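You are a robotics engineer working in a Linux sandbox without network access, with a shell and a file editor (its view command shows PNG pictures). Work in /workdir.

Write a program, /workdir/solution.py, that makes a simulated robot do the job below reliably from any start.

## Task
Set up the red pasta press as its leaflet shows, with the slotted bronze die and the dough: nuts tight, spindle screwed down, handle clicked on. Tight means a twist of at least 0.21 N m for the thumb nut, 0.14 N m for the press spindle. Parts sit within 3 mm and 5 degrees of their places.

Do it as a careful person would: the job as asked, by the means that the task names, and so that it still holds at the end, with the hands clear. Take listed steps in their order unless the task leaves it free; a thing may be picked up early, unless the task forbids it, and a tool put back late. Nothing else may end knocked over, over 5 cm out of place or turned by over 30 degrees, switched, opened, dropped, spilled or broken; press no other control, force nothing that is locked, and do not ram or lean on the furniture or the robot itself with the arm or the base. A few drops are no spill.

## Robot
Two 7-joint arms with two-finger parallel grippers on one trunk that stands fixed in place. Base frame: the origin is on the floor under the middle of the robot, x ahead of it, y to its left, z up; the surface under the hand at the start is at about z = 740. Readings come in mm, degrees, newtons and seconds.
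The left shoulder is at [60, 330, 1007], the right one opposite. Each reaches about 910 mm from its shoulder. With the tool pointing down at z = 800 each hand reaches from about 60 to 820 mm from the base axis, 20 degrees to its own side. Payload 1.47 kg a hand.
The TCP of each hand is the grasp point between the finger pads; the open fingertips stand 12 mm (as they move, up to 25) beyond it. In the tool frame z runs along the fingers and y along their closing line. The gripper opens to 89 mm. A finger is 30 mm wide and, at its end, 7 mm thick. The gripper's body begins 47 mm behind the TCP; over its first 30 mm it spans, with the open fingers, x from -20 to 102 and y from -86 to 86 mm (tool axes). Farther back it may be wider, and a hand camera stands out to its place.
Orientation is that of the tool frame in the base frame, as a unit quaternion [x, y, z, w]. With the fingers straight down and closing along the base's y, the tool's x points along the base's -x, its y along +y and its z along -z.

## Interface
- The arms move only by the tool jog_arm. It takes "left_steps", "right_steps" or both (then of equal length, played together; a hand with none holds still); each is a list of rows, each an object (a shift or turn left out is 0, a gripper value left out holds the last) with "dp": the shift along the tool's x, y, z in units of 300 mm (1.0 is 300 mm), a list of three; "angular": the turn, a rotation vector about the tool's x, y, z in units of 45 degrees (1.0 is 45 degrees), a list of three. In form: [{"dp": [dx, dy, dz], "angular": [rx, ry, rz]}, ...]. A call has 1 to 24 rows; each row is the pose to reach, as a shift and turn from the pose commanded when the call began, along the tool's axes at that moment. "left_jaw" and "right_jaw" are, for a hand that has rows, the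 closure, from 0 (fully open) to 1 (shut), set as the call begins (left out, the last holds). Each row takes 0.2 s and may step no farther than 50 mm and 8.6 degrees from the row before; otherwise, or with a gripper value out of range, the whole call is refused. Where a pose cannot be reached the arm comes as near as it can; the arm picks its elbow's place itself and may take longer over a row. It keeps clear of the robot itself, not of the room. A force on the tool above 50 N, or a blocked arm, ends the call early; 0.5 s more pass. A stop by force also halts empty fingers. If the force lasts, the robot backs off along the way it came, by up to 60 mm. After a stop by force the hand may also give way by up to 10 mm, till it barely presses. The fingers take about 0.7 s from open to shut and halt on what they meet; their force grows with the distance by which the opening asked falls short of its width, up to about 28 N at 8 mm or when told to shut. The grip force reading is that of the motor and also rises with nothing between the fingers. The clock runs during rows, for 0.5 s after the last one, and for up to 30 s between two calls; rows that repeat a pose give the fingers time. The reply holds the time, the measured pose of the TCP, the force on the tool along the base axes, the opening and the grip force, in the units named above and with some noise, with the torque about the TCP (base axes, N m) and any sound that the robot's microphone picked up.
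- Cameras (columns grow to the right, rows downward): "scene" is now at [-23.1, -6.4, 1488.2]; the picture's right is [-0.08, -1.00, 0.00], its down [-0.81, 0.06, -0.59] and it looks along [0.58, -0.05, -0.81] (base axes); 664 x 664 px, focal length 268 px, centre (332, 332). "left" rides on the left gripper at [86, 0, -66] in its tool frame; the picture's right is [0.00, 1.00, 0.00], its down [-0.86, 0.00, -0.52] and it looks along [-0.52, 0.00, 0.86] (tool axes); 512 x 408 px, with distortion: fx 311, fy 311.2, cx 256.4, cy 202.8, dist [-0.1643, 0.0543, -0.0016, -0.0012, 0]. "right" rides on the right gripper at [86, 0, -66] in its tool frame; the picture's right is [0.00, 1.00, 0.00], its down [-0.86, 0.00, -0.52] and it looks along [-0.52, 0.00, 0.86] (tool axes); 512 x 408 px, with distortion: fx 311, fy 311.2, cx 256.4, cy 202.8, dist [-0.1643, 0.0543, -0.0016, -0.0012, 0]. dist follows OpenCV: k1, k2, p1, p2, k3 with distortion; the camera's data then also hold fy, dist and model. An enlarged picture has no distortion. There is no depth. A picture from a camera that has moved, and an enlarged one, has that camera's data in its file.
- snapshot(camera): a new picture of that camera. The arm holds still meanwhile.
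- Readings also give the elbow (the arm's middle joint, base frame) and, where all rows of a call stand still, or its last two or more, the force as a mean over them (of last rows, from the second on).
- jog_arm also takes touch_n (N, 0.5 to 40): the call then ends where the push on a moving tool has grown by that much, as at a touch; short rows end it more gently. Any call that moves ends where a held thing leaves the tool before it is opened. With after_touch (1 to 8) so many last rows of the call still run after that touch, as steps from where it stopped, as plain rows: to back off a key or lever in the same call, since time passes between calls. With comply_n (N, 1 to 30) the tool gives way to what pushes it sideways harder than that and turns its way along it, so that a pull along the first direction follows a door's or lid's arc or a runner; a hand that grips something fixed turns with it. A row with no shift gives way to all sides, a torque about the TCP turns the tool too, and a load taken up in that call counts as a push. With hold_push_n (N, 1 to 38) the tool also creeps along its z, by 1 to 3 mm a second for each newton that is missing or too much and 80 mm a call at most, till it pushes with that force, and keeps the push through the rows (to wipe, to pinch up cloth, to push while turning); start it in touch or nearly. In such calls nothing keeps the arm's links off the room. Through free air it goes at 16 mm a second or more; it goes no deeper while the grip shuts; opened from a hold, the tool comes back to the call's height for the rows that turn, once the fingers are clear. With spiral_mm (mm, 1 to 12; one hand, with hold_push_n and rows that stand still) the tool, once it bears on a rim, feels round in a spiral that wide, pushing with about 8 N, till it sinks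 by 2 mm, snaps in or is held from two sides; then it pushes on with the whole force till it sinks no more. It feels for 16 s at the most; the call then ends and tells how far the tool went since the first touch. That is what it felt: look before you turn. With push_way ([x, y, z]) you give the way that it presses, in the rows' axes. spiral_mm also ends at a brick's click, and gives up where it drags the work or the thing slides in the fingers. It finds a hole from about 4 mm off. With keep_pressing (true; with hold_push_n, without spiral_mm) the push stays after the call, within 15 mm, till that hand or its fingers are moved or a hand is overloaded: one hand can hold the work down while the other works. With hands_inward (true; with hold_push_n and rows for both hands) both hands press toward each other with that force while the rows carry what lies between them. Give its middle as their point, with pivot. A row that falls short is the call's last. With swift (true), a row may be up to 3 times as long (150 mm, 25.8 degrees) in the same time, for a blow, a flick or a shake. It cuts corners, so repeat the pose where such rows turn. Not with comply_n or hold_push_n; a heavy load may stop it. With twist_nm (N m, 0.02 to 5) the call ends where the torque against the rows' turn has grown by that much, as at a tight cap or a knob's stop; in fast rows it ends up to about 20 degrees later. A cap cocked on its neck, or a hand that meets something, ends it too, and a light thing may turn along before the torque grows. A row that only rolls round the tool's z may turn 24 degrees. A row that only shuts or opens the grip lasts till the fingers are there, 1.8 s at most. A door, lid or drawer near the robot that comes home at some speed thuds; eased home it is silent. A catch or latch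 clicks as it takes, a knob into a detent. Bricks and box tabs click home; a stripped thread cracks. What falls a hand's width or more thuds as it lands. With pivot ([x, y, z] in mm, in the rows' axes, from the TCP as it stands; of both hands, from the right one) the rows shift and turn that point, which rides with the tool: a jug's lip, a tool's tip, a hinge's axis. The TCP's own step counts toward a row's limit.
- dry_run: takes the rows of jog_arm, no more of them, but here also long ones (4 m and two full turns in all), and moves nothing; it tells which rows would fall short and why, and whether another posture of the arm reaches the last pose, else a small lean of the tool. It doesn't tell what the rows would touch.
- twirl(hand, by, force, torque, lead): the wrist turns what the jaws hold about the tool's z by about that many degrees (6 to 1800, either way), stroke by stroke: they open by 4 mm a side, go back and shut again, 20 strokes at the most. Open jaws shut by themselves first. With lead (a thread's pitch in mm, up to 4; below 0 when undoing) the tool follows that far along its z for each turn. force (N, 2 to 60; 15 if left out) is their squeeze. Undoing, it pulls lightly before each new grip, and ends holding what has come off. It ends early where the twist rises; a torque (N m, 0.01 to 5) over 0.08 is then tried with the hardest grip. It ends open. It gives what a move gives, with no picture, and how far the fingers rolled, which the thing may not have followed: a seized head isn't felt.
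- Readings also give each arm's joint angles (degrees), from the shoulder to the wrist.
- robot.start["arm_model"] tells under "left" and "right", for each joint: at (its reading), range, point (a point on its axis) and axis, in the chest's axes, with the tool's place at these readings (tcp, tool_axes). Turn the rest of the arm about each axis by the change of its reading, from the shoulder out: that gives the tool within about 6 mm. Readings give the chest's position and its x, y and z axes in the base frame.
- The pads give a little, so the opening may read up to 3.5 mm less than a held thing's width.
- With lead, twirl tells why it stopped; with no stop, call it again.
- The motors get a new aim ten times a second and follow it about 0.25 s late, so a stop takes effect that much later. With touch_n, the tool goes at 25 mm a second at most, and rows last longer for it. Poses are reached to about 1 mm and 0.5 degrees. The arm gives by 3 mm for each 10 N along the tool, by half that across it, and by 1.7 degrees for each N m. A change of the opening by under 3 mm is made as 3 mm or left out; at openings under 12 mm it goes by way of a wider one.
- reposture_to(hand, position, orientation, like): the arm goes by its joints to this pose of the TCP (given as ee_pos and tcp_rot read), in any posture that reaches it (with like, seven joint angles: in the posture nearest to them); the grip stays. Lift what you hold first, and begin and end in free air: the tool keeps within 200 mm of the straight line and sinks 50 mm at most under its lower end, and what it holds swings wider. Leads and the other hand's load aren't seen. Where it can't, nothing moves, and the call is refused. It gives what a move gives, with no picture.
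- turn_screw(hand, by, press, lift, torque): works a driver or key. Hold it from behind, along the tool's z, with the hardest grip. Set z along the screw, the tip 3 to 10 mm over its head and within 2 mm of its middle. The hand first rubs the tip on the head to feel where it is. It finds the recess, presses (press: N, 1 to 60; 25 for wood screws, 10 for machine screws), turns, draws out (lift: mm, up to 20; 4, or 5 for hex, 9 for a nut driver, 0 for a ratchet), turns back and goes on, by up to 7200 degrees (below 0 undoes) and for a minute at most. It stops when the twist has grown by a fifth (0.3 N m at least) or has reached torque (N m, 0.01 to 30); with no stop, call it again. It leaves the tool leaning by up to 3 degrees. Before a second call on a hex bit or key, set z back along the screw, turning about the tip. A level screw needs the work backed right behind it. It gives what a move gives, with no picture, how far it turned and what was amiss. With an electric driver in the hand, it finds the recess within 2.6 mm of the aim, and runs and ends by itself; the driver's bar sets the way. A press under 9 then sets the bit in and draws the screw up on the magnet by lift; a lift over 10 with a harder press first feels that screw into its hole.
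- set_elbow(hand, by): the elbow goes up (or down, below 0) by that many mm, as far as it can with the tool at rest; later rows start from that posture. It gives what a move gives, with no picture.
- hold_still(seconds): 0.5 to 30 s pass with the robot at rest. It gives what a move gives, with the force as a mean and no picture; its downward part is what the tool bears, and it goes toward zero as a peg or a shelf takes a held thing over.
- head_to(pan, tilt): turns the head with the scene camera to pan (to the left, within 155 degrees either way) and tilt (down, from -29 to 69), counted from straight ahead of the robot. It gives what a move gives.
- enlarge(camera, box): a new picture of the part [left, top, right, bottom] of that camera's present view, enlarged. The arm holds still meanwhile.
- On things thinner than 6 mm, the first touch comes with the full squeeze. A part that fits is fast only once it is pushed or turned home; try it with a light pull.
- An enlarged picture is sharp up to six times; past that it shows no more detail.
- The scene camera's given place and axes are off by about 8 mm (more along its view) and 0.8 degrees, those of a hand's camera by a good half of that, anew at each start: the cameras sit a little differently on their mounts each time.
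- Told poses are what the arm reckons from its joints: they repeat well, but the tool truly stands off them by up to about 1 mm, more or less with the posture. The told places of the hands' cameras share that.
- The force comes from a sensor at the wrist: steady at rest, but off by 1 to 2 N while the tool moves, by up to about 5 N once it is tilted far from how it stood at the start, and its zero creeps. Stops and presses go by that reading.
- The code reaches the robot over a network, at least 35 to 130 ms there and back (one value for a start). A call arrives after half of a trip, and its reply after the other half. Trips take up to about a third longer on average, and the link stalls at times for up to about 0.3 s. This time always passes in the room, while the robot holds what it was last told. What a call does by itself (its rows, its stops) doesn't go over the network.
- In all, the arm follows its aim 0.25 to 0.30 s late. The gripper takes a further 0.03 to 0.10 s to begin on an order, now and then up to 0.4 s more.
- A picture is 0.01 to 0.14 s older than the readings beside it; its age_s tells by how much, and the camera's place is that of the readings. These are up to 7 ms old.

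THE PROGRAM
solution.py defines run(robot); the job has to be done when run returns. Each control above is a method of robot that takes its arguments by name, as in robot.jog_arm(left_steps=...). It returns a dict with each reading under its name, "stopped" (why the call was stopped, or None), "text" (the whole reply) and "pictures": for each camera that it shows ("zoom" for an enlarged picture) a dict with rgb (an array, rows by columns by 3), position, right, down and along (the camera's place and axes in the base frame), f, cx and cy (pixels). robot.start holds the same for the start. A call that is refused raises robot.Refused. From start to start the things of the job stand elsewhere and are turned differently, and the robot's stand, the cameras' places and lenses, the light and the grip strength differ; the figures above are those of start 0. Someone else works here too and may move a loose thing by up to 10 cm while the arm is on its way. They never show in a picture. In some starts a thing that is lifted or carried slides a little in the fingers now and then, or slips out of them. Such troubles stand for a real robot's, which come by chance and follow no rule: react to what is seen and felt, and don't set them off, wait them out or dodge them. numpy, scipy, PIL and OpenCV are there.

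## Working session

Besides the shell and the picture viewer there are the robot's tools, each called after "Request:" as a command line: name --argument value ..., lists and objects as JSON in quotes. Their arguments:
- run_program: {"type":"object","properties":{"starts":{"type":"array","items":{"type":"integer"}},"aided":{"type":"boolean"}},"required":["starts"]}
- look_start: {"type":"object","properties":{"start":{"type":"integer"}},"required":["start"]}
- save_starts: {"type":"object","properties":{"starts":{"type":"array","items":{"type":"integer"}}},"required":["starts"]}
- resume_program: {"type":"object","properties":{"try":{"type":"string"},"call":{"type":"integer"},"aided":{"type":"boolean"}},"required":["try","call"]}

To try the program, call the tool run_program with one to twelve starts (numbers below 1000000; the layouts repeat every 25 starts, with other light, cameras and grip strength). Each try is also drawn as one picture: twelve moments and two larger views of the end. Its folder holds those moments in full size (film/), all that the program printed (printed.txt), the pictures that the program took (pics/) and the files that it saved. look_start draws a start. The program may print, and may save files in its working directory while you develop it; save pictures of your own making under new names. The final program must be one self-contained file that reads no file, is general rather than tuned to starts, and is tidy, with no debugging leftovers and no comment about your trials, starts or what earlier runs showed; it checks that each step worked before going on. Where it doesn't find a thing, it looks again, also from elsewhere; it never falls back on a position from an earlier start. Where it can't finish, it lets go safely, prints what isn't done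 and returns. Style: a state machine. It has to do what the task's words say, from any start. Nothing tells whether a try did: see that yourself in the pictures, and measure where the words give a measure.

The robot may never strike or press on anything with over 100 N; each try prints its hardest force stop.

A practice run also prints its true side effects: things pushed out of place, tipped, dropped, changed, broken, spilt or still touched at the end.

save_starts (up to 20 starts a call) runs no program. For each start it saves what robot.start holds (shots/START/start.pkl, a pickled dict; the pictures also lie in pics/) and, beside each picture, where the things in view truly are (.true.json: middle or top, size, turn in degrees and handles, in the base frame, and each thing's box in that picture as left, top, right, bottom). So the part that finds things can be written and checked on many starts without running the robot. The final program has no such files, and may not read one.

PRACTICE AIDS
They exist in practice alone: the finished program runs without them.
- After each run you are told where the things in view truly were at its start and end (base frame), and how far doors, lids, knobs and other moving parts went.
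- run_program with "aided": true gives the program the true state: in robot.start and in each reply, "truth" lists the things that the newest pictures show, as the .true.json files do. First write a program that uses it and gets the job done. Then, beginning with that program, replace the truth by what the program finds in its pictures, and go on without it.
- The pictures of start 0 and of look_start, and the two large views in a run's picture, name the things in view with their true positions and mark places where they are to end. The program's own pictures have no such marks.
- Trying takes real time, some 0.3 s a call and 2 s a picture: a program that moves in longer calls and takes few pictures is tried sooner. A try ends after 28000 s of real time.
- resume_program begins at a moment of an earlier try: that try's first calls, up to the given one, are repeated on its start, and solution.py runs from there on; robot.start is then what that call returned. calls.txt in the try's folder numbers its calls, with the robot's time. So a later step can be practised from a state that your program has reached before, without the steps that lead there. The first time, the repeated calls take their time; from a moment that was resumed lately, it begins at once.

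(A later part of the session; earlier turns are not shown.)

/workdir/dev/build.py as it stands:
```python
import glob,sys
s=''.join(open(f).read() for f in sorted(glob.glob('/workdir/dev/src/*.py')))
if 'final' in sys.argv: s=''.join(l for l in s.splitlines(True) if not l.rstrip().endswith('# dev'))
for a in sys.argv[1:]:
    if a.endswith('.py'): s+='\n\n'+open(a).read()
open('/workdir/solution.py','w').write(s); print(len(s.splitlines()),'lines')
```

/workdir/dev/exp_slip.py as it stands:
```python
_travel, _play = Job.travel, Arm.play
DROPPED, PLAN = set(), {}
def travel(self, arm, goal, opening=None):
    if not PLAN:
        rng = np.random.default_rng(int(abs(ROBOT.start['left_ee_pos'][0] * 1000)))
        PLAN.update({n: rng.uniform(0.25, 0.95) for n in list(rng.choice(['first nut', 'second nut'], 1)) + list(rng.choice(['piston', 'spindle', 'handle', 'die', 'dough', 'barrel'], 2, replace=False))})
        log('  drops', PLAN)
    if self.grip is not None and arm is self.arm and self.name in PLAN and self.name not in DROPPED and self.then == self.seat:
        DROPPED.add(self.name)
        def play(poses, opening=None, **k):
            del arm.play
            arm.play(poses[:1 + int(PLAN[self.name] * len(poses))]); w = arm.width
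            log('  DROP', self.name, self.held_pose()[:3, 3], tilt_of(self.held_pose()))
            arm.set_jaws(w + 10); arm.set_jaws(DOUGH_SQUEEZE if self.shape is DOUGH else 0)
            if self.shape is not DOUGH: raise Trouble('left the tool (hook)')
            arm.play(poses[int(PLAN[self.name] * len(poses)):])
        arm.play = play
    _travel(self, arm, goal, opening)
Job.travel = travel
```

```bash
cd /workdir/dev && cat src/40_arm.py src/45_table.py src/50_plan.py
```

```text
# ---------------------------------------------------------------- the arms

DOWN = pose(turn=(0, 180, 0))


def tool_pose(coords):
    """The tool's pose from its position, its lean about x and y, and its yaw."""
    return pose(coords[:3], (*coords[3:5], 0)) @ spun(coords[5]) @ DOWN


def gap(A, B):
    """The distance and the angle between two poses."""
    return norm(A[:3, 3] - B[:3, 3]), norm(turn_of(inv(A) @ B))


class Arm:
    """One arm with its gripper and camera."""

    UPPER, FORE, WRIST, OFFSET = 297.7, 351.2, 247.0, 76.0
    SPAN, THICK = 644.0, 62.0
    AT_EASE = [0, -28, 0, 117, 0, 92, 0]

    def __init__(self, robot, side):
        self.robot, self.side, self.sign = robot, side, 1 if side == 'left' else -1
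        self.shoulder = np.add(robot.start['chest position'], (60, 330 * self.sign, 0))
        self.other_shoulder = self.shoulder - (0, 660 * self.sign, 0)
        self.camera = Camera()
        self.heard, self.balks = '', []
        self.note(robot.start)
        self.aim = self.tcp

    def note(self, reply):
        turn = Rotation.from_quat(reply[self.side + '_tcp_rot']).as_rotvec(degrees=True)
        self.tcp = pose(reply[self.side + '_ee_pos'], turn)
        self.width = reply[self.side + '_gripper_width']
        self.grips_something = reply[self.side + '_finger_force'] > 1 and self.width > 5
        self.force, self.torque = np.array(reply[self.side + '_force']), np.array(reply[self.side + '_torque'])
        self.joints = reply[self.side + '_joint angles']
        self.heard += ''.join(line for line in reply['text'].splitlines() if line.startswith('heard'))
        self.reply = reply  # dev

    def twist(self, T):
        """The torque on the tool about the vertical through T, in N m."""
        return (self.torque + np.cross((self.tcp - T)[:3, 3] / 1000, self.force))[2]

    def wrist(self, T):
        return T[:3, 3] - self.WRIST * T[:3, 2]

    def forearm(self, T):
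        """For a tool pose: the wrist joint's place, seen from the shoulder, and the forearm's direction."""
        z, line = T[:3, 2], self.wrist(T) - self.shoulder
        line = line - self.OFFSET * unit(line - (line @ z) * z)
        span = norm(line)
        droop = np.arccos(min(1.0, (span ** 2 + self.FORE ** 2 - self.UPPER ** 2) / (2 * span * self.FORE)))
        slope = np.arcsin(line[2] / span) - droop
        return line, np.append(unit(line[:2]) * np.cos(slope), np.sin(slope))

    def posture(self, T):
        """For a tool pose: the reach to spare, the wrist's roll, and its bend down from the forearm."""
        line, way = self.forearm(T)
        bend = np.degrees(np.arcsin(way[2]) - np.arcsin(T[2, 2].clip(-1, 1)))
        return self.SPAN - norm(line), heading(-way @ T[:3, :2]) % 360, bend

    def clearance(self, T, points, obstacles, enough=15.0):
        """How far these points of the tool, its wrist and the forearm keep from the obstacles."""
        line, way = self.forearm(T)
        bones = np.vstack([moved(T, np.outer((-195, -225, -255), UP)),
                           self.shoulder + line - np.outer((0, 50, 100, 150, 200), way)])
        return min(obstacles.clearance(moved(T, points), enough),
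                   obstacles.clearance(bones, enough + self.THICK) - self.THICK)

    def reaches(self, T):
        spare, roll, bend = self.posture(T)
        return spare >= 0 and 22 < roll < 338 and bend > 10 and norm(self.wrist(T) - self.other_shoulder) > 300

    def balks_near(self, T):
        """How often the arm has fallen short of a pose like T."""
        return sum(norm(self.wrist(T) - self.wrist(other)) < 60 for other in self.balks)

    def within_reach(self, T):
        """T, leaned away from the shoulder as far as the reach demands."""
        outward = unit(np.cross(T[:3, 3] - self.shoulder, UP))
        for _ in range(12):
            spare = self.posture(T)[0]
            if spare >= 0:
                break
            T = about(T[:3, 3], outward * (0.1 - spare / 4.5)) @ T
        return T

    def coords(self, T):
        """Position, lean and yaw of T, the yaw counted on without a jump inside the wrist's range."""
        lean = swing(-UP, T[:3, 2])
        yaw = heading(-(pose(turn=-lean) @ T)[:3, 0])
        rough = heading(T[:3, 3] - self.shoulder) + self.posture(T)[1]
        return np.r_[T[:3, 3], lean[:2], rough + (yaw - rough + 180) % 360 - 180]

    def play(self, poses, opening=None, **options):
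        """Runs the tool through the poses. Tells whether a touch or a twist ended the move."""
        if opening is not None:
            options[self.side + '_jaw'] = float(np.clip(1 - opening / OPEN, 0, 1))
        poses, held = list(poses) + [poses[-1]] * 2, self.width if opening is None else opening
        while poses:
            part, poses = poses[:20], poses[20:]
            steps = [inv(self.aim) @ T for T in part]
            rows = [{'dp': (S[:3, 3] / 300).tolist(), 'angular': (turn_of(S) / 45).tolist()} for S in steps]
            reply = self.robot.jog_arm(**{self.side + '_steps': rows}, **options)
            self.note(reply)
            stop, self.aim = reply['stopped'] or '', self.tcp
            if 'asked' in stop:
                return True
            if 'left the tool' in stop and abs(self.width - held) < 3:
                log('   false alarm', self.width)  # dev
                poses = part[1 + np.argmin([sum(gap(self.tcp, T)) for T in part]):] + poses
            elif stop or 'short by' in reply['text']:
                log('   text:', [l for l in reply['text'].splitlines() if not l.startswith(('left_', 'right_', 'chest', 'head '))], self.joints)  # dev
                self.balks += [] if 'left the tool' in stop else (part + poses)[-1:]
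                raise Trouble(stop or 'the arm fell short')
            elif poses:
                self.aim = part[-1]
        return False

    def straight(self, goal, step=12.0, **options):
        """Moves along a line, by at most step mm a row."""
        distance, angle = gap(self.aim, goal)
        start, end = self.coords(self.aim), self.coords(goal)
        shares = np.linspace(0, 1, int(max(distance / step, angle / min(step / 2, 7.0))) + 2)[1:]
        return self.play([tool_pose(start + share * (end - start)) for share in shares], **options)

    def settle_on(self, goal):
        """Takes out what is left between the tool and a goal close by."""
        for _ in range(3):
            distance, angle = gap(self.tcp, goal)
            if distance < 0.25 and angle < 0.25:
                break
            self.straight(goal, 5.0)

    def set_jaws(self, opening):
        self.play([self.aim] * 2, opening)

    def is_twisted(self):
        """Whether the elbow has wandered far to one side."""
        return abs(self.joints[2]) > 35

    def untwist(self):
        turn = Rotation.from_matrix(self.tcp[:3, :3]).as_quat()
        self.note(self.robot.reposture_to(hand=self.side, position=self.tcp[:3, 3].tolist(),
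                                          orientation=turn.tolist(), like=self.AT_EASE))
        self.aim = self.tcp

    def view(self, picture):
        return View(picture, self.camera, self.tcp, self.width)

    def look(self):
        return self.view(self.robot.snapshot(camera=self.side)['pictures'][self.side])

    def look_closer(self, wide, points, margin=8.0):
        """An enlarged view of the part of the wide view that holds these points."""
        uv = wide.project(points)
        border = margin * wide.focal[0] / norm(points.mean(0) - wide.eye)
        low = np.clip(uv.min(0) - border, 0, wide.size - 60)
        high = np.clip(uv.max(0) + border, low + 60, wide.size)
        reply = self.robot.enlarge(camera=self.side, box=np.r_[low, high].astype(int).tolist())
        return self.view(reply['pictures']['zoom'])


# ---------------------------------------------------------------- the table

SHAPES = {'press': PRESS, 'block': BLOCK, 'spare die': SPARE_DIE, 'die': DIE, 'bridge': BRIDGE,
          'piston': PISTON, 'handle': HANDLE, 'first nut': NUT, 'second nut': NUT, 'dough': DOUGH,
          'barrel': BARREL, 'spindle': SPINDLE}
# The heights at which a thing can rest, and how many places are tried on each.
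FLOORS = ((TABLE, 16), (TABLE + 26, 5), (TABLE + 11.5, 3), (TABLE + 74, 3))
RESTING = (3, 3, 0, 0, 0, 3)
LEANING = (3, 3, 3, 6, 6, 4)
LIKELY, SURE = 0.07, 0.15


class Table:
    """What is known about the things on the table."""

    def __init__(self):
        self.things = {}
        self.fixed = [box((100, 1200), (-900, 900), (TABLE - 200, TABLE))]
        self.grid, self.clutter = Atlas([]), None

    def solids(self, *without):
        return [s for name, T in self.things.items() if name not in without for s in SHAPES[name].at(T)]

    def obstacles(self, *without):
        return Solids(self.fixed + self.solids(*without))

    def learn(self, cameras, views):
        """From a first survey: the cameras' errors, the press, and the leaflets behind it."""
        for camera in cameras:
            calibrate_by_fingers(camera, [view for view in views if view.camera is camera])
        points = calibrate_by_features(cameras, views)
        top = np.mgrid[330:600:15, -120:220:15, TABLE:TABLE + 1].reshape(3, -1).T
        for camera in cameras:
            camera.cast = np.median(np.vstack([sample(view.tones(), view.project(top))[view.shows(top)]
                                               for view in views if view.camera is camera]), axis=0)
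        self.find('press', Atlas(views))
        if 'press' not in self.things:
            raise Trouble('the press is not to be seen')
        self.fixed[1:] = backdrop(points[(points[:, 0] > self.things['press'][0, 3] + 60)
                                         & (points[:, 2] > TABLE + 30) & (norm(points) < 1800)])

    def refine(self, cameras, views):
        """Corrects the cameras' errors on the things that were found."""
        names = [name for name in self.things if SHAPES[name] is not SPINDLE]
        things = [[SHAPES[name], self.things[name]] for name in names]
        calibrate_by_shapes(cameras, views, things)
        self.things.update({name: T for name, (_, T) in zip(names, things)})

    def with_things(self, **things):
        """The table as it will be once these things have these poses."""
        future = copy.copy(self)
        future.things = {**self.things, **things}
        return future

    def take_stock(self, views, keep):
        """Finds everything anew, except the things to keep."""
        self.things = {name: self.things[name] for name in keep}
        atlas = Atlas(views, self.solids())
        for name in SHAPES:
            if name not in keep:
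                self.find(name, atlas)
        busy = np.maximum(atlas.level(TABLE)['busy'], atlas.level(TABLE + 15)['busy']) > 0.5
        busy &= atlas.distances(TABLE + 10, Solids(self.solids()), 15) >= 15
        self.clutter = distance_transform_edt(~binary_opening(busy, np.ones((7, 7)))) * Atlas.CELL

    def find(self, name, atlas):
        """Looks for a thing in every way that it can rest, on the table and on other things."""
        shape, views, others, obstacles = SHAPES[name], atlas.views, self.solids(), self.obstacles()

        def rated(T, doubt):
            T = fit(views, shape, T, doubt, others)
            overlap = -obstacles.clearance(moved(T, shape.hull))
            return match(views, shape, T, others) * (1 if overlap < 3 else 0.6 if overlap < 13 else 0), T

        hits = [(0.0, None)]
        for tilt, (floor, count) in itertools.product(shape.rests + shape.propped, FLOORS):
            allowed = (atlas.distances(floor - 3, obstacles, 1) < 0) & (atlas.distances(floor + 8, obstacles, 6) >= 6)
            for k, T in enumerate(atlas.candidates(shape, tilt, floor, allowed, count) if allowed.any() else ()):
                hits = sorted(hits + [rated(T, RESTING)], key=lambda hit: -hit[0])
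                if k >= 2 and hits[0][0] > SURE:
                    break
            if hits[0][0] > SURE:
                break
        best, found = hits[0]
        if found is not None:
            tries = [(rated(T, RESTING), 1.15) for T in shape.rivals(found)]
            tries += [(rated(rated(T, LEANING)[1], LEANING), 1.4) for score, T in hits[:3] if score > best / 3]
            for (score, T), margin in tries:
                if score > margin * best:
                    best, found = score, T
            log('  found', name, best, moved(found, shape.middle), found[:3, 2], hits[0][0], np.array([t[0][0] for t in tries]))  # dev
        if best > LIKELY:
            self.things[name] = found

    def from_clutter(self, points):
        """How far the low ones of these points keep from things of unknown shape."""
        cells = np.rint((points[points[:, 2] < TABLE + 40, :2] - self.grid.low) / Atlas.CELL).astype(int)
        return self.clutter[tuple(np.clip(cells, 0, self.grid.size - 1).T)].min(initial=99.0)

    def free_spot(self, name):
        """The roomiest place on the table that both hands reach with ease."""
        places = self.grid.places()
        room = np.minimum(self.clutter, self.grid.distances(TABLE + 10, Solids(self.solids(name)), 110))
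        room = np.minimum(room, 110) - 0.05 * norm(places - (450, 0))
        room[(np.abs(places - (440, 0)) > (90, 150)).any(-1)] = -99
        return np.append(places.reshape(-1, 2)[room.argmax()], TABLE)


def backdrop(points):
    """A slab behind the plane that most of these points lie on, if there is one."""
    if len(points) < 30:
        return []
    trios = points[np.random.default_rng(0).integers(len(points), size=(300, 3))]
    normals = unit(np.cross(trios[:, 1] - trios[:, 0], trios[:, 2] - trios[:, 0]))
    close = np.abs(np.einsum('tni,ti->tn', points - trios[:, :1], normals)) < 4
    inliers = points[close[np.argmax(close.sum(1) * (np.abs(normals[:, 0]) > 0.5))]]
    normal = np.linalg.svd(inliers - inliers.mean(0), full_matrices=False)[2][2]
    face = pose(inliers.mean(0), swing((1, 0, 0), normal * np.sign(normal[0])))
    return [box((0, 200), (-800, 800), (-200, 240)).at(face)]


# ---------------------------------------------------------------- planning

Hold = collections.namedtuple('Hold', 'cost part opening')
Transfer = collections.namedtuple('Transfer', 'cost arm grip pick place')
Route = collections.namedtuple('Route', 'rows room')
BACK = 45.0
MOST_LEAN = 60.0


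def lean_of(T):
    return np.degrees(np.arccos(np.clip(-T[..., 2, 2], -1, 1)))


def tilt_of(T):
    return 180 - lean_of(T)


def lean_cost(lean):
    return lean / 15 + max(0, lean - 50) / 2


def stroke_room(arm, part, grip, most=300):
    """How far the arm can turn a part clockwise from this pose."""
    for angle in range(10, most + 1, 10):
        if not arm.reaches(part @ spun(-angle) @ grip.tool):
            return angle - 10
    return most


class Station:
    """A place where a part is taken or left. It rates the ways of holding the part there.

    rise: how far the part has to go straight up. turn: the clockwise turn that is wanted there.
    """

    def __init__(self, table, name, poses, rise=20.0, turn=0):
        self.table, self.poses, self.rise, self.turn = table, np.array(poses), rise, turn
        self.obstacles = table.obstacles(name)
        self.known = {}

    def least_cost(self, grip):
        lean = lean_of(self.poses @ grip.tool).min()
        return lean_cost(lean) if lean < MOST_LEAN else np.inf

    def best(self, arm, grip):
        """The best hold with this arm and grip; its cost is infinite if there is none."""
        key = arm.side, grip.tool.tobytes()
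            best = Hold(np.inf, None, None)
            for cost, k in sorted((self.ease(arm, grip, part), k) for k, part in enumerate(self.poses)):
                for play, extra in ((16, 0.0), (7, 0.8)):
                    if cost + extra < best.cost:
                        opening = min(grip.width + play, OPEN)
                        total = cost + extra + self.tightness(arm, self.poses[k] @ grip.tool, grip.width, opening)
                        best = Hold(total, self.poses[k], opening) if total < best.cost else best
            self.known[key] = best

    def ease(self, arm, grip, part):
        """The cost of the arm's posture."""
        tool = part @ grip.tool
        top = raised(self.rise) @ tool
        if lean_of(tool) > MOST_LEAN or not (arm.reaches(tool) and arm.reaches(top)):
            return np.inf
        spare, roll, _ = arm.posture(top)
        cost = lean_cost(lean_of(tool)) + max(0, 12 - spare) / 8 + 6 * arm.balks_near(tool)
        if self.turn:
            room = stroke_room(arm, part, grip, self.turn)
            return cost + 3 * (1 - room / self.turn) if room >= 40 else np.inf
        return cost + abs(roll - 180) / 300

    def tightness(self, arm, tool, width, opening):
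        """The cost of what stands near the hand as it comes, shuts and goes."""
        shut, wide = hand_points(round(width)), hand_points(round(opening))
        if min(arm.clearance(tool, points, self.obstacles, 2) for points in (shut, wide)) < 1.2:
            return np.inf
        way = [(arm.within_reach(tool @ raised(-back)), wide) for back in (10, 25, BACK)]
        way += [(arm.within_reach(raised(up) @ tool), shut) for up in (12, 30, 60)]
        room = min(arm.clearance(T, points, self.obstacles, 10) for T, points in way)
        if room < 2:
            return np.inf
        return (10 - room) / 2 + max(0, 8 - self.table.from_clutter(moved(tool, wide))) / 4


def plan_transfer(arms, choices, stations, limit=60.0):
    """The cheapest arm and grip that do at all these stations, with their holds, or None."""
    best = None
    for grip, arm in itertools.product(choices, arms):
        costs, holds = [station.least_cost(grip) for station in stations], []
        for k, station in enumerate(stations):
            if grip.cost + sum(costs) < limit:
                holds.append(station.best(arm, grip))
                costs[k] = holds[k].cost
        if grip.cost + sum(costs) < limit:
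            limit = grip.cost + sum(costs)
            best = Transfer(limit, arm, grip, holds[0], holds[-1])
    return best


def cheapest(transfers):
    return min(filter(None, transfers), key=lambda transfer: transfer.cost, default=None)


def source(table, name):
    """The station where a part lies now."""
    return Station(table, name, SHAPES[name].alike(table.things[name]))


def stopovers(table, name, tilts, drop=0.0):
    """Stations for laying a part down on a free spot, or drop above it, at these tilts and in every direction."""
    shape, spot = SHAPES[name], pose(table.free_spot(name) + drop * UP)
    return [Station(table, name, shape.alike(spot @ spun(yaw) @ shape.resting(tilt))) for tilt in tilts
            for yaw in range(0, 360 if tilt % 180 else 180 if shape.folds else 1, 30)]


def headroom(T, points):
    """How far these points of the tool are above whatever may have been put on the table unseen."""
    return moved(T, points)[:, 2].min() - TABLE - 85


def sweep(arm, start, goal, points, obstacles):
    """Rows from start to goal, shorter where it is tight, and the least clearance on the way."""
    first, last = arm.coords(start), arm.coords(goal)
    length = max(norm((last - first)[:3]), 6 * norm((last - first)[3:]), 1e-3)
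    share, rows, rooms = 0.0, [start], [arm.clearance(start, points, obstacles, 35)]
    while share < 1:
        step = np.clip(1.2 * min(rooms[-1], headroom(rows[-1], points) + 20), 6, 42) / length
        for _ in range(8):
            T = arm.within_reach(tool_pose(first + min(1.0, share + step) * (last - first)))
            if gap(rows[-1], T)[1] < 7.5:
                break
            step *= 0.7
        share += step
        rows.append(T)
        rooms.append(arm.clearance(T, points, obstacles, 35))
    return Route(rows, min(rooms))


def joined(*routes):
    return Route(routes[0].rows[:1] + [T for route in routes for T in route.rows[1:]], min(r.room for r in routes))


def arch(arm, goal, points, obstacles):
    """Rows that go up, across and down to the goal, no higher than needed to pass well clear."""
    start, spans = arm.aim, []
    far = max(norm((goal - start)[:2, 3]), 2 * gap(start, goal)[1]) > 30
    lowest = max(T[2, 3] - far * min(0, headroom(T, points)) for T in (start, goal))
    for height in np.arange(lowest, max(lowest + 1, 1150), 25):
        over_start, over_goal = (arm.within_reach(raised(height - T[2, 3]) @ T) for T in (start, goal))
        spans.append(sweep(arm, over_start, over_goal, points, obstacles))
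        if spans[-1].room >= 20:
            break
    across = max(spans, key=lambda span: span.room)
    return joined(sweep(arm, start, across.rows[0], points, obstacles), across,
                  sweep(arm, across.rows[-1], goal, points, obstacles))


def plan_route(arm, goal, points, obstacles, laden):
    """Rows to the goal. A laden hand rather comes in from the side than over the top of the press."""
    best = arch(arm, goal, points, obstacles)
    if best.room < min(0.0, arm.clearance(arm.aim, points, obstacles) - 2):
        log('   route', best.room)  # dev
        raise Trouble('there is no clear way')

    def effort(route):
        places = np.array(route.rows)[:, :3, 3]
        return places[:, 2].max() + 0.1 * norm(np.diff(places, axis=0)).sum()

    inner = arm.within_reach(raised(10) @ goal)
    if laden and max(T[2, 3] for T in best.rows) > inner[2, 3] + 40:
        for offset in circle(120, 60)[0]:
            entry = sweep(arm, arm.within_reach(pose(offset) @ inner), inner, points, obstacles)
            if entry.room > 5.5 and arm.reaches(entry.rows[0]):
                route = joined(arch(arm, entry.rows[0], points, obstacles), entry,
                               sweep(arm, inner, goal, points, obstacles))
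                if route.room > min(5.5, best.room - 0.5) and effort(route) < effort(best):
                    best = route
    return best.rows
```

```bash
cd /workdir/dev && cat src/20_vision.py src/30_search.py hooks.py; python3 build.py hooks.py exp_slip.py
```

```text
# ---------------------------------------------------------------- pictures

def sample(image, uv):
    """The image's values at these pixels."""
    flat = uv.reshape(len(uv), -1, 2).astype(np.float32)
    values = cv2.remap(image, flat, None, cv2.INTER_LINEAR, borderMode=cv2.BORDER_REPLICATE)
    return values.reshape(*uv.shape[:-1], -1)


class Camera:
    """What is learned about a hand camera: its colour cast, and the errors of its mount in the tool frame."""

    def __init__(self):
        self.shift, self.turn = np.zeros(3), np.zeros(3)
        self.cast = np.zeros(3, np.float32)


class View:
    """A picture of a hand camera, with the tool's pose and the fingers that stand in front of it."""

    def __init__(self, picture, camera, tool, width):
        self.rgb, self.camera, self.tool = picture['rgb'], camera, tool
        self.fingers = [s.at(tool) for s in finger_solids(width)]
        self.width = width  # dev
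        axes = np.array([picture['right'], picture['down'], picture['along']]).T
        self.mount = pose(CAMERA, Rotation.from_matrix(tool[:3, :3].T @ axes).as_rotvec(degrees=True))
        self.focal = np.array([picture['f'], picture.get('fy', picture['f'])])
        self.centre = np.array([picture['cx'], picture['cy']]) - 0.5
        self.lens = np.array(picture.get('dist', np.zeros(5)), float)
        self.size = np.array(self.rgb.shape[1::-1])
        self.blurred = {}

    @property
    def place(self):
        return self.tool @ pose(self.camera.shift, self.camera.turn) @ self.mount

    @property
    def eye(self):
        return self.place[:3, 3]

    def tones(self, blur=0.7):
        """The logarithm of the colours, so that steps don't depend on the light."""
        blur = round(blur * 2 + 0.01) / 2
        if blur not in self.blurred:
            self.blurred[blur] = np.log(cv2.GaussianBlur(self.rgb.astype(np.float32), (0, 0), blur) + 10)
        return self.blurred[blur]

    def project(self, points):
        local = moved(inv(self.place), points)
        x, y = np.moveaxis(np.clip(local[..., :2] / np.maximum(local[..., 2:], 1), -3, 3), -1, 0)
        k1, k2, p1, p2, k3 = self.lens
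        r = x * x + y * y
        gain = 1 + r * (k1 + r * (k2 + r * k3))
        bent = np.stack([x * gain + 2 * p1 * x * y + p2 * (r + 2 * x * x),
                         y * gain + 2 * p2 * x * y + p1 * (r + 2 * y * y)], -1)
        return bent * self.focal + self.centre

    def rays(self, uv):
        """The directions of these pixels in the camera's frame."""
        matrix = np.vstack([np.c_[np.diag(self.focal), self.centre], UP])
        flat = cv2.undistortPointsIter(np.reshape(uv, (-1, 1, 2)), matrix, self.lens, None, None, (3, 20, 1e-8))
        return np.c_[flat[:, 0], np.ones(len(flat))]

    def shows(self, points, solids=()):
        """Which points lie in the picture, hidden neither by the fingers nor by these solids."""
        uv = self.project(points)
        seen = np.all((uv > 3) & (uv < self.size - 4), axis=1)
        if seen.any() and self.fingers:
            seen[seen] = ~Solids(self.fingers + list(solids)).hide(points[seen], self.eye)
        return seen


class Trace:
    """The edges of a shape that one view shows, and the steps of colour across each of them."""

    def __init__(self, view, shape, T, reach, others):
        eye = view.eye
        points, tangents = shape.lines(T, eye)
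        seen = view.shows(points, shape.at(T) + others)
        seen &= norm(np.cross(tangents, unit(points - eye))) > 0.25
        self.view, self.points = view, points[seen]
        if len(self.points) < 5:
            self.points = self.points[:0]
            return
        self.uv = view.project(self.points)
        motion = np.stack([view.project(self.points + axis * 0.1) - self.uv for axis in np.eye(3)], -1) * 10
        along = unit(np.einsum('nij,nj->ni', motion, tangents[seen]))
        across = along[:, ::-1] * (-1, 1)
        self.scale = view.focal[0] / norm(self.points.mean(0) - eye)
        self.slope = np.einsum('ni,nij->nj', across, motion)
        blur = np.clip(reach * self.scale / 10, 0.7, 2.5)
        self.pitch = blur * 0.7
        half = int(max(reach * self.scale, 2.0) / self.pitch) + 2
        self.offsets = np.arange(-half, half + 1) * self.pitch
        line = self.uv[:, None] + self.offsets[:, None] * across[:, None]
        side = along[:, None] * max(1.0, 0.4 * shape.step * self.scale)
        tones = sum(sample(view.tones(blur), line + k * side) for k in (-1, 0, 1)) / 3
        step = norm(np.gradient(tones, axis=1)) / 0.7
        self.steps = step / (step + 0.08)

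    def nearest_edges(self):
        """For each point, the offset in pixels of the likeliest edge and a weight for it."""
        s = self.steps
        peaks = (s[:, 1:-1] >= s[:, :-2]) & (s[:, 1:-1] > s[:, 2:])
        merit = peaks * s[:, 1:-1] * np.exp(-(self.offsets[1:-1] / self.offsets[-1]) ** 2)
        rows, k = np.arange(len(s)), merit.argmax(1) + 1
        before, peak, after = s[rows, k - 1], s[rows, k], s[rows, k + 1]
        fraction = 0.5 * (before - after) / np.minimum(before - 2 * peak + after, -1e-6)
        found = peaks[rows, k - 1]
        return found * (self.offsets[k] + fraction * self.pitch), found * peak ** 2

    def support(self, shifts):
        """The summed edge strength, above the usual, that each shift of the shape would meet."""
        k = np.rint(shifts @ self.slope.T / self.pitch).astype(int) + len(self.offsets) // 2
        contrast = self.steps - self.steps.mean(1, keepdims=True)
        return contrast[np.arange(len(contrast)), np.clip(k, 0, len(self.offsets) - 1)].sum(-1)


def traces(views, shape, T, reach, others):
    every = (Trace(view, shape, T, reach, others) for view in views)
    return [trace for trace in every if len(trace.points)]


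def levers(trace, frame):
    """How the trace's edges move for a shift and a turn along the axes of frame."""
    axes, arms = frame[:3, :3], trace.points - frame[:3, 3]
    return np.c_[trace.slope @ axes, np.cross(arms, trace.slope) @ axes * np.pi / 180]


def robust_step(slopes, offsets, weights, widths, doubt, so_far):
    """The change of the unknowns that best explains the offsets, within their doubt."""
    doubt = np.maximum(doubt, 1e-4)
    step = np.zeros(len(doubt))
    for _ in range(4):
        w = weights / (1 + ((offsets - slopes @ step) / widths) ** 2) / widths ** 2 * 0.3
        step = np.linalg.solve(slopes.T @ (slopes * w[:, None]) + np.diag(doubt ** -2.0),
                               slopes.T @ (w * offsets) - so_far / doubt ** 2)
    return step


def fit(views, shape, T, doubt, others=(), axes=np.eye(4), reach=4.0):
    """Moves a shape onto its edges in the views. doubt: three shifts and three turns, along axes."""
    others, doubt = list(others), np.array(doubt, float)
    frame = axes.copy()
    found = traces(views, shape, T, reach, others)
    grid = [np.linspace(-reach, reach, 21) if d >= 1.5 else [0.0] for d in doubt[:3]]
    shifts = np.array(list(itertools.product(*grid))) @ frame[:3, :3].T
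    if found:
        T = pose(shifts[np.argmax(sum(trace.support(shifts) for trace in found))]) @ T
    total = np.zeros(6)
    for reach in (min(reach, 3.0), 2.0, 1.2, 1.0):
        found = traces(views, shape, T, reach, others)
        if not found:
            break
        frame[:3, 3] = moved(T, shape.middle)
        offsets, weights = np.hstack([trace.nearest_edges() for trace in found])
        widths = np.concatenate([np.full(len(t.points), t.offsets[-1] / 4) for t in found])
        step = robust_step(np.vstack([levers(t, frame) for t in found]), offsets, weights, widths, doubt, total)
        total += step
        T = frame @ pose(step[:3], step[3:]) @ inv(frame) @ T
    return T


def edge_score(views, shape, T, others=()):
    """How much stronger the edges are on the shape's outlines than beside them."""
    found = traces(views, shape, T, 6.0, list(others))
    count = sum(len(trace.points) for trace in found)
    return sum(trace.support(np.zeros(3)) for trace in found) / (count + 20)


def matched_rays(views):
    """For pairs of views, the rays to the features that both show."""
    sift = cv2.SIFT_create(contrastThreshold=0.015, enable_precise_upscale=True)
    features = []
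    for view in views:
        keys, marks = sift.detectAndCompute(cv2.cvtColor(view.rgb, cv2.COLOR_RGB2GRAY), None)
        rays = view.rays(np.array([key.pt for key in keys]))
        free = view.shows(moved(view.place, 300 * rays))
        features.append((view, rays[free], marks[free]))
    pairs = []
    for (one, rays_a, marks_a), (two, rays_b, marks_b) in itertools.combinations(features, 2):
        hits = [(best.queryIdx, best.trainIdx) for best, second in cv2.BFMatcher().knnMatch(marks_a, marks_b, k=2)
                if best.distance < 0.75 * second.distance]
        if len(hits) >= 5:
            a, b = np.transpose(hits)
            pairs.append((one, two, rays_a[a], rays_b[b]))
    return pairs


def crossings(pairs):
    """By how many pixels the matched rays miss each other, and where they come nearest."""
    misses, points = [], []
    for one, two, a, b in pairs:
        a, b, base = a @ one.place[:3, :3].T, b @ two.place[:3, :3].T, two.eye - one.eye
        normal = np.cross(a, b)
        misses.append(one.focal[0] * (normal @ base) / np.hypot(norm(np.cross(base, a)), norm(np.cross(base, b))))
        depth = np.sum(np.cross(base, b) * normal, 1) / (norm(normal) ** 2 + 1e-9)
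        points.append(one.eye + a * depth[:, None])
    return np.concatenate(misses), np.vstack(points)


MOUNT_DOUBT = 0.5


def calibrate_by_fingers(camera, views):
    """Finds the shift of a camera's mount. In the mean of its views only its own fingers stay sharp."""
    view = copy.copy(views[0])
    view.rgb, view.fingers, view.blurred = np.mean([v.rgb for v in views], axis=0), [], {}
    outline, doubt = FingerOutline(), (9, 9, 9, 0.5, 0.5, 0.5)
    starts = itertools.product((-9, 0, 9), (-9, 0, 9), range(-24, 25, 8))
    fits = [fit([view], outline, view.tool @ pose(view.mount[:3, :3] @ start), doubt, axes=view.tool, reach=6.0)
            for start in starts]
    best = max(fits, key=lambda T: edge_score([view], outline, T))
    log('  fingers', edge_score([view], outline, best))  # dev
    if edge_score([view], outline, best) < 0.26:
        raise Trouble('a camera does not make out its own fingers')
    camera.shift = camera.shift + (inv(best) @ view.tool)[:3, 3]


def calibrate_by_features(cameras, views):
    """Finds the turns of the cameras' mounts from the features in the views, and gives their places."""
    pairs = matched_rays(views)

    def misses(turns):
        for camera, turn in zip(cameras, turns.reshape(-1, 3)):
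            camera.turn = turn
        return np.r_[crossings(pairs)[0], 0.3 * turns / MOUNT_DOUBT]

    turns = np.zeros(3 * len(cameras))
    for width in (4.0, 1.0, 0.5):
        turns = least_squares(misses, turns, loss='cauchy', f_scale=width).x
    misses(turns)
    gaps, points = crossings(pairs)
    return points[np.abs(gaps) < 0.5]


def calibrate_by_shapes(cameras, views, things):
    """Refines the turns of the mounts together with the poses of things, a list of [shape, pose]."""
    first = 3 * len(cameras)
    doubt = np.r_[np.full(first, MOUNT_DOUBT), np.tile((5, 5, 0, 0, 0, 3), len(things))]
    for reach in (3.0, 2.0, 2.0):
        rows, edges = [], []
        for k, (shape, T) in enumerate(things):
            others = [s for j, (other, place) in enumerate(things) if j != k for s in other.at(place)]
            for trace in traces(views, shape, T, reach, others):
                row = np.zeros((len(trace.points), len(doubt)))
                row[:, 3 * cameras.index(trace.view.camera):][:, :3] = -levers(trace, trace.view.tool)[:, 3:]
                row[:, first + 6 * k:][:, :6] = levers(trace, pose(T[:3, 3]))
                rows.append(row)
                edges.append((*trace.nearest_edges(), np.full(len(row), trace.offsets[-1] / 4)))
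        so_far = np.r_[np.concatenate([camera.turn for camera in cameras]), np.zeros(6 * len(things))]
        step = robust_step(np.vstack(rows), *np.hstack(edges), doubt, so_far)
        for camera, change in zip(cameras, step[:first].reshape(-1, 3)):
            camera.turn = camera.turn + change
        for thing, change in zip(things, step[first:].reshape(-1, 6)):
            thing[1] = pose(change[:3]) @ about(thing[1][:3, 3], change[3:]) @ thing[1]


# ---------------------------------------------------------------- finding things

# Mean and spread of log red/green, log blue/green and log red, relative to the wooden top.
COLOURS = {
    'red': ((0.95, 0.27, -0.2), (0.35, 0.25, 0.7)),
    'bronze': ((0.12, -0.75, 0.15), (0.2, 0.28, 0.5)),
    'yellow': ((-0.2, -0.18, 0.42), (0.11, 0.19, 0.45)),
    'pine': ((-0.07, -0.14, 0.3), (0.09, 0.14, 0.35)),
    'steel': ((-0.32, 0.4, 0.2), (0.14, 0.15, 0.7)),
    'white': ((-0.3, 0.35, 0.55), (0.12, 0.15, 0.35)),
    'black': ((-0.2, 0.33, -1.3), (0.17, 0.2, 0.55)),
    'brown': ((0.08, 0.15, -0.8), (0.2, 0.2, 0.45)),
}


def likeness(tones, colour):
    """How well these tones fit a colour, from 0 to 1."""
    mean, doubt = np.float32(COLOURS[colour])
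    features = tones @ np.float32([[1, 0, 1], [-1, -1, 0], [0, 1, 0]])
    return np.exp(-0.5 * np.sum(((features - mean) / doubt) ** 2, -1))


def colour_score(views, shape, T, others=()):
    """How well the colours inside the shape's outline fit it, from 0 to 1."""
    known = np.isin(shape.colours, list(COLOURS))
    points, colours = moved(T, shape.skin[known]), shape.colours[known]
    total, count = 0.0, 5
    for view in views:
        seen = view.shows(points, shape.at(T) + list(others))
        for colour in set(colours[seen]):
            uv = view.project(points[seen & (colours == colour)])
            total += likeness(sample(view.tones(), uv) - view.camera.cast, colour).sum()
            count += len(uv)
    return total / count


def match(views, shape, T, others=()):
    """How well the views agree with the shape at this pose."""
    return edge_score(views, shape, T, others) * min(1.0, colour_score(views, shape, T, others) / 0.15)


class Atlas:
    """The views laid over each other on level planes. What is at a plane's height comes out sharp."""

    CELL, LEVEL, COARSE = 2.0, 3.0, 5

    def __init__(self, views, solids=(), low=(280, -440), high=(860, 440)):
        self.views, self.solids, self.low = views, list(solids), np.array(low, float)
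        self.knots = np.int32(np.subtract(high, low) / self.CELL / self.COARSE)
        self.size = self.knots * self.COARSE
        self.levels = {}

    def places(self):
        return self.low + self.CELL * np.moveaxis(np.indices(self.size), 0, -1)

    def distances(self, z, solids, enough):
        """A map of the distance from the solids at height z."""
        points = np.c_[self.places().reshape(-1, 2), np.full(self.size.prod(), z)]
        strips = [solids.distances(strip, enough) for strip in np.array_split(points, 30)]
        return np.concatenate(strips).reshape(self.size)

    def level(self, z):
        """Maps of the edges' directions, of their strength and of each colour, at height z."""
        z = TABLE + self.LEVEL * round((z - TABLE) / self.LEVEL)
        if z not in self.levels:
            cells = (np.indices(self.knots).reshape(2, -1).T + 0.5) * self.COARSE - 0.5
            knots = np.c_[self.low + self.CELL * cells, np.full(len(cells), z)]
            total, count = 0.0, 0.5
            for view in self.views:
                coarse = np.c_[view.project(knots), view.shows(knots, self.solids)].reshape(*self.knots, 3)
                fine = cv2.resize(coarse.astype(np.float32), self.size[::-1].tolist())
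                tones = sample(view.tones(1.0), fine[..., :2]) - view.camera.cast
                dx, dy = (cv2.Sobel(tones, -1, *order, scale=1 / 8) for order in ((0, 1), (1, 0)))
                xx, yy, xy = (cv2.transform(a * b, np.ones((1, 3))) for a, b in ((dx, dx), (dy, dy), (dx, dy)))
                edges = np.dstack([xx - yy, 2 * xy, xx + yy]) / (xx + yy + 0.01)[..., None]
                weight = fine[..., 2:] ** 2
                total, count = total + weight * np.dstack([edges, tones]), count + weight
            mean = total / count
            maps = {colour: likeness(total[..., 3:] / (count - 0.499), colour) for colour in COLOURS}
            self.levels[z] = {'cos': mean[..., 0].copy(), 'sin': mean[..., 1].copy(), 'busy': mean[..., 2], **maps}
        return self.levels[z]

    def scores(self, shape, T):
        """For each cell, how well the shape fits if T is shifted there."""
        eye = T[:3, 3] + 1000 * UP
        points, tangents = shape.lines(T, eye)
        body = Solids(shape.at(T))
        level = np.flatnonzero(~body.hide(points, eye) & (np.abs(tangents[:, 2]) < 0.5))
        level = level[::1 + len(level) // 80]
        angles = 2 * np.arctan2(tangents[level, 1], tangents[level, 0])
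        terms = [(p, name, -w / len(level)) for name, weights in (('cos', np.cos(angles)), ('sin', np.sin(angles)))
                 for p, w in zip(points[level], weights) if abs(w) > 0.2]
        skin = moved(T, shape.skin)
        top = np.flatnonzero(~body.hide(skin, eye) & np.isin(shape.colours, list(COLOURS)))
        top = top[::1 + len(top) // 25]
        terms += [(skin[k], shape.colours[k], 0.5 / len(top)) for k in top]
        pad = 60
        total = np.zeros(self.size + 2 * pad, np.float32)
        for point, name, weight in terms:
            i, j = pad - np.rint(point[:2] / self.CELL).astype(int)
            total[i:i + self.size[0], j:j + self.size[1]] += np.float32(weight) * self.level(point[2])[name]
        return total[pad:-pad, pad:-pad]

    def candidates(self, shape, tilt, floor, allowed, count):
        """The likeliest poses of the shape, resting at this tilt on a floor, in the allowed cells."""
        rest = shape.resting(tilt)
        span = 360 if tilt % 180 else 360 / shape.folds if shape.folds else 1
        step = np.degrees(4.0 / norm(moved(rest, shape.points)[:, :2]).max())
        poses = [raised(floor) @ spun(yaw) @ rest for yaw in spread(0, span, step)]
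        best, which = np.full(self.size, -1.0), np.zeros(self.size, int)
        for k, T in enumerate(poses):
            score = self.scores(shape, T)
            which[score > best] = k
            best = np.maximum(best, score)
        best[~allowed] = -1
        peaks = np.argwhere((best == maximum_filter(best, 9)) & allowed)
        peaks = sorted(peaks, key=lambda cell: -best[tuple(cell)])[:count]
        return [pose((*(self.low + self.CELL * cell), 0)) @ poses[which[tuple(cell)]] for cell in peaks]


import pickle, zlib, traceback
MOST_TROUBLES = 4
REC, _fit = [], fit
def _sol(ss): return [(s.place, s.half, s.colour, s.is_round, s.bore) for s in ss]
def fit(views, shape, T, doubt, others=(), axes=np.eye(4), reach=4.0):
    out = _fit(views, shape, T, doubt, others, axes, reach)
    if len(views) <= 3 and shape in SHAPES.values():
        REC.append(dict(state=traceback.extract_stack()[-2].name.replace('tried', 'measure_grip'), name=[k for k, v in SHAPES.items() if v is shape][0], T=T, out=out,
            doubt=doubt, others=_sol(others), axes=axes, reach=reach, t=ROBOT.t,
            views=[(zlib.crc32(np.ascontiguousarray(v.rgb).tobytes()), np.r_[v.camera.shift, v.camera.turn], v.camera.cast, v.tool, v.width) for v in views]))
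    return out
class Spy:
    def __init__(self, robot): self.robot, self.start, self.Refused, self.n, self.t = robot, robot.start, robot.Refused, 0, 0
    def __getattr__(self, name):
        def call(**k):
            self.n += 1; r = getattr(self.robot, name)(**k); self.t = r.get('t', self.t); return r
        return call
_out = open('log.txt', 'w')
def log(*a):
    _out.write(' '.join(str(np.round(np.asarray(x, float), 2).tolist() if isinstance(x, (np.ndarray, float, np.floating)) else x) for x in a) + ('' if str(a[0]).startswith(' ') else f'  [call {ROBOT.n}]') + '\n'); _out.flush()
_print = print
def print(*a): log('  !!', *a); _print('%.0f' % ROBOT.t, *a)
def run(robot):
    global ROBOT
    ROBOT = Spy(robot); ROBOT.start.setdefault('chest position', (0.1, -0.1, 1007.2))
    try: Job(ROBOT).run()
    except Exception: log('  !! CRASH', traceback.format_exc()); _print('CRASH (see log.txt)')
    finally: pickle.dump(REC, open('rec.pkl', 'wb'))
1861 lines
```

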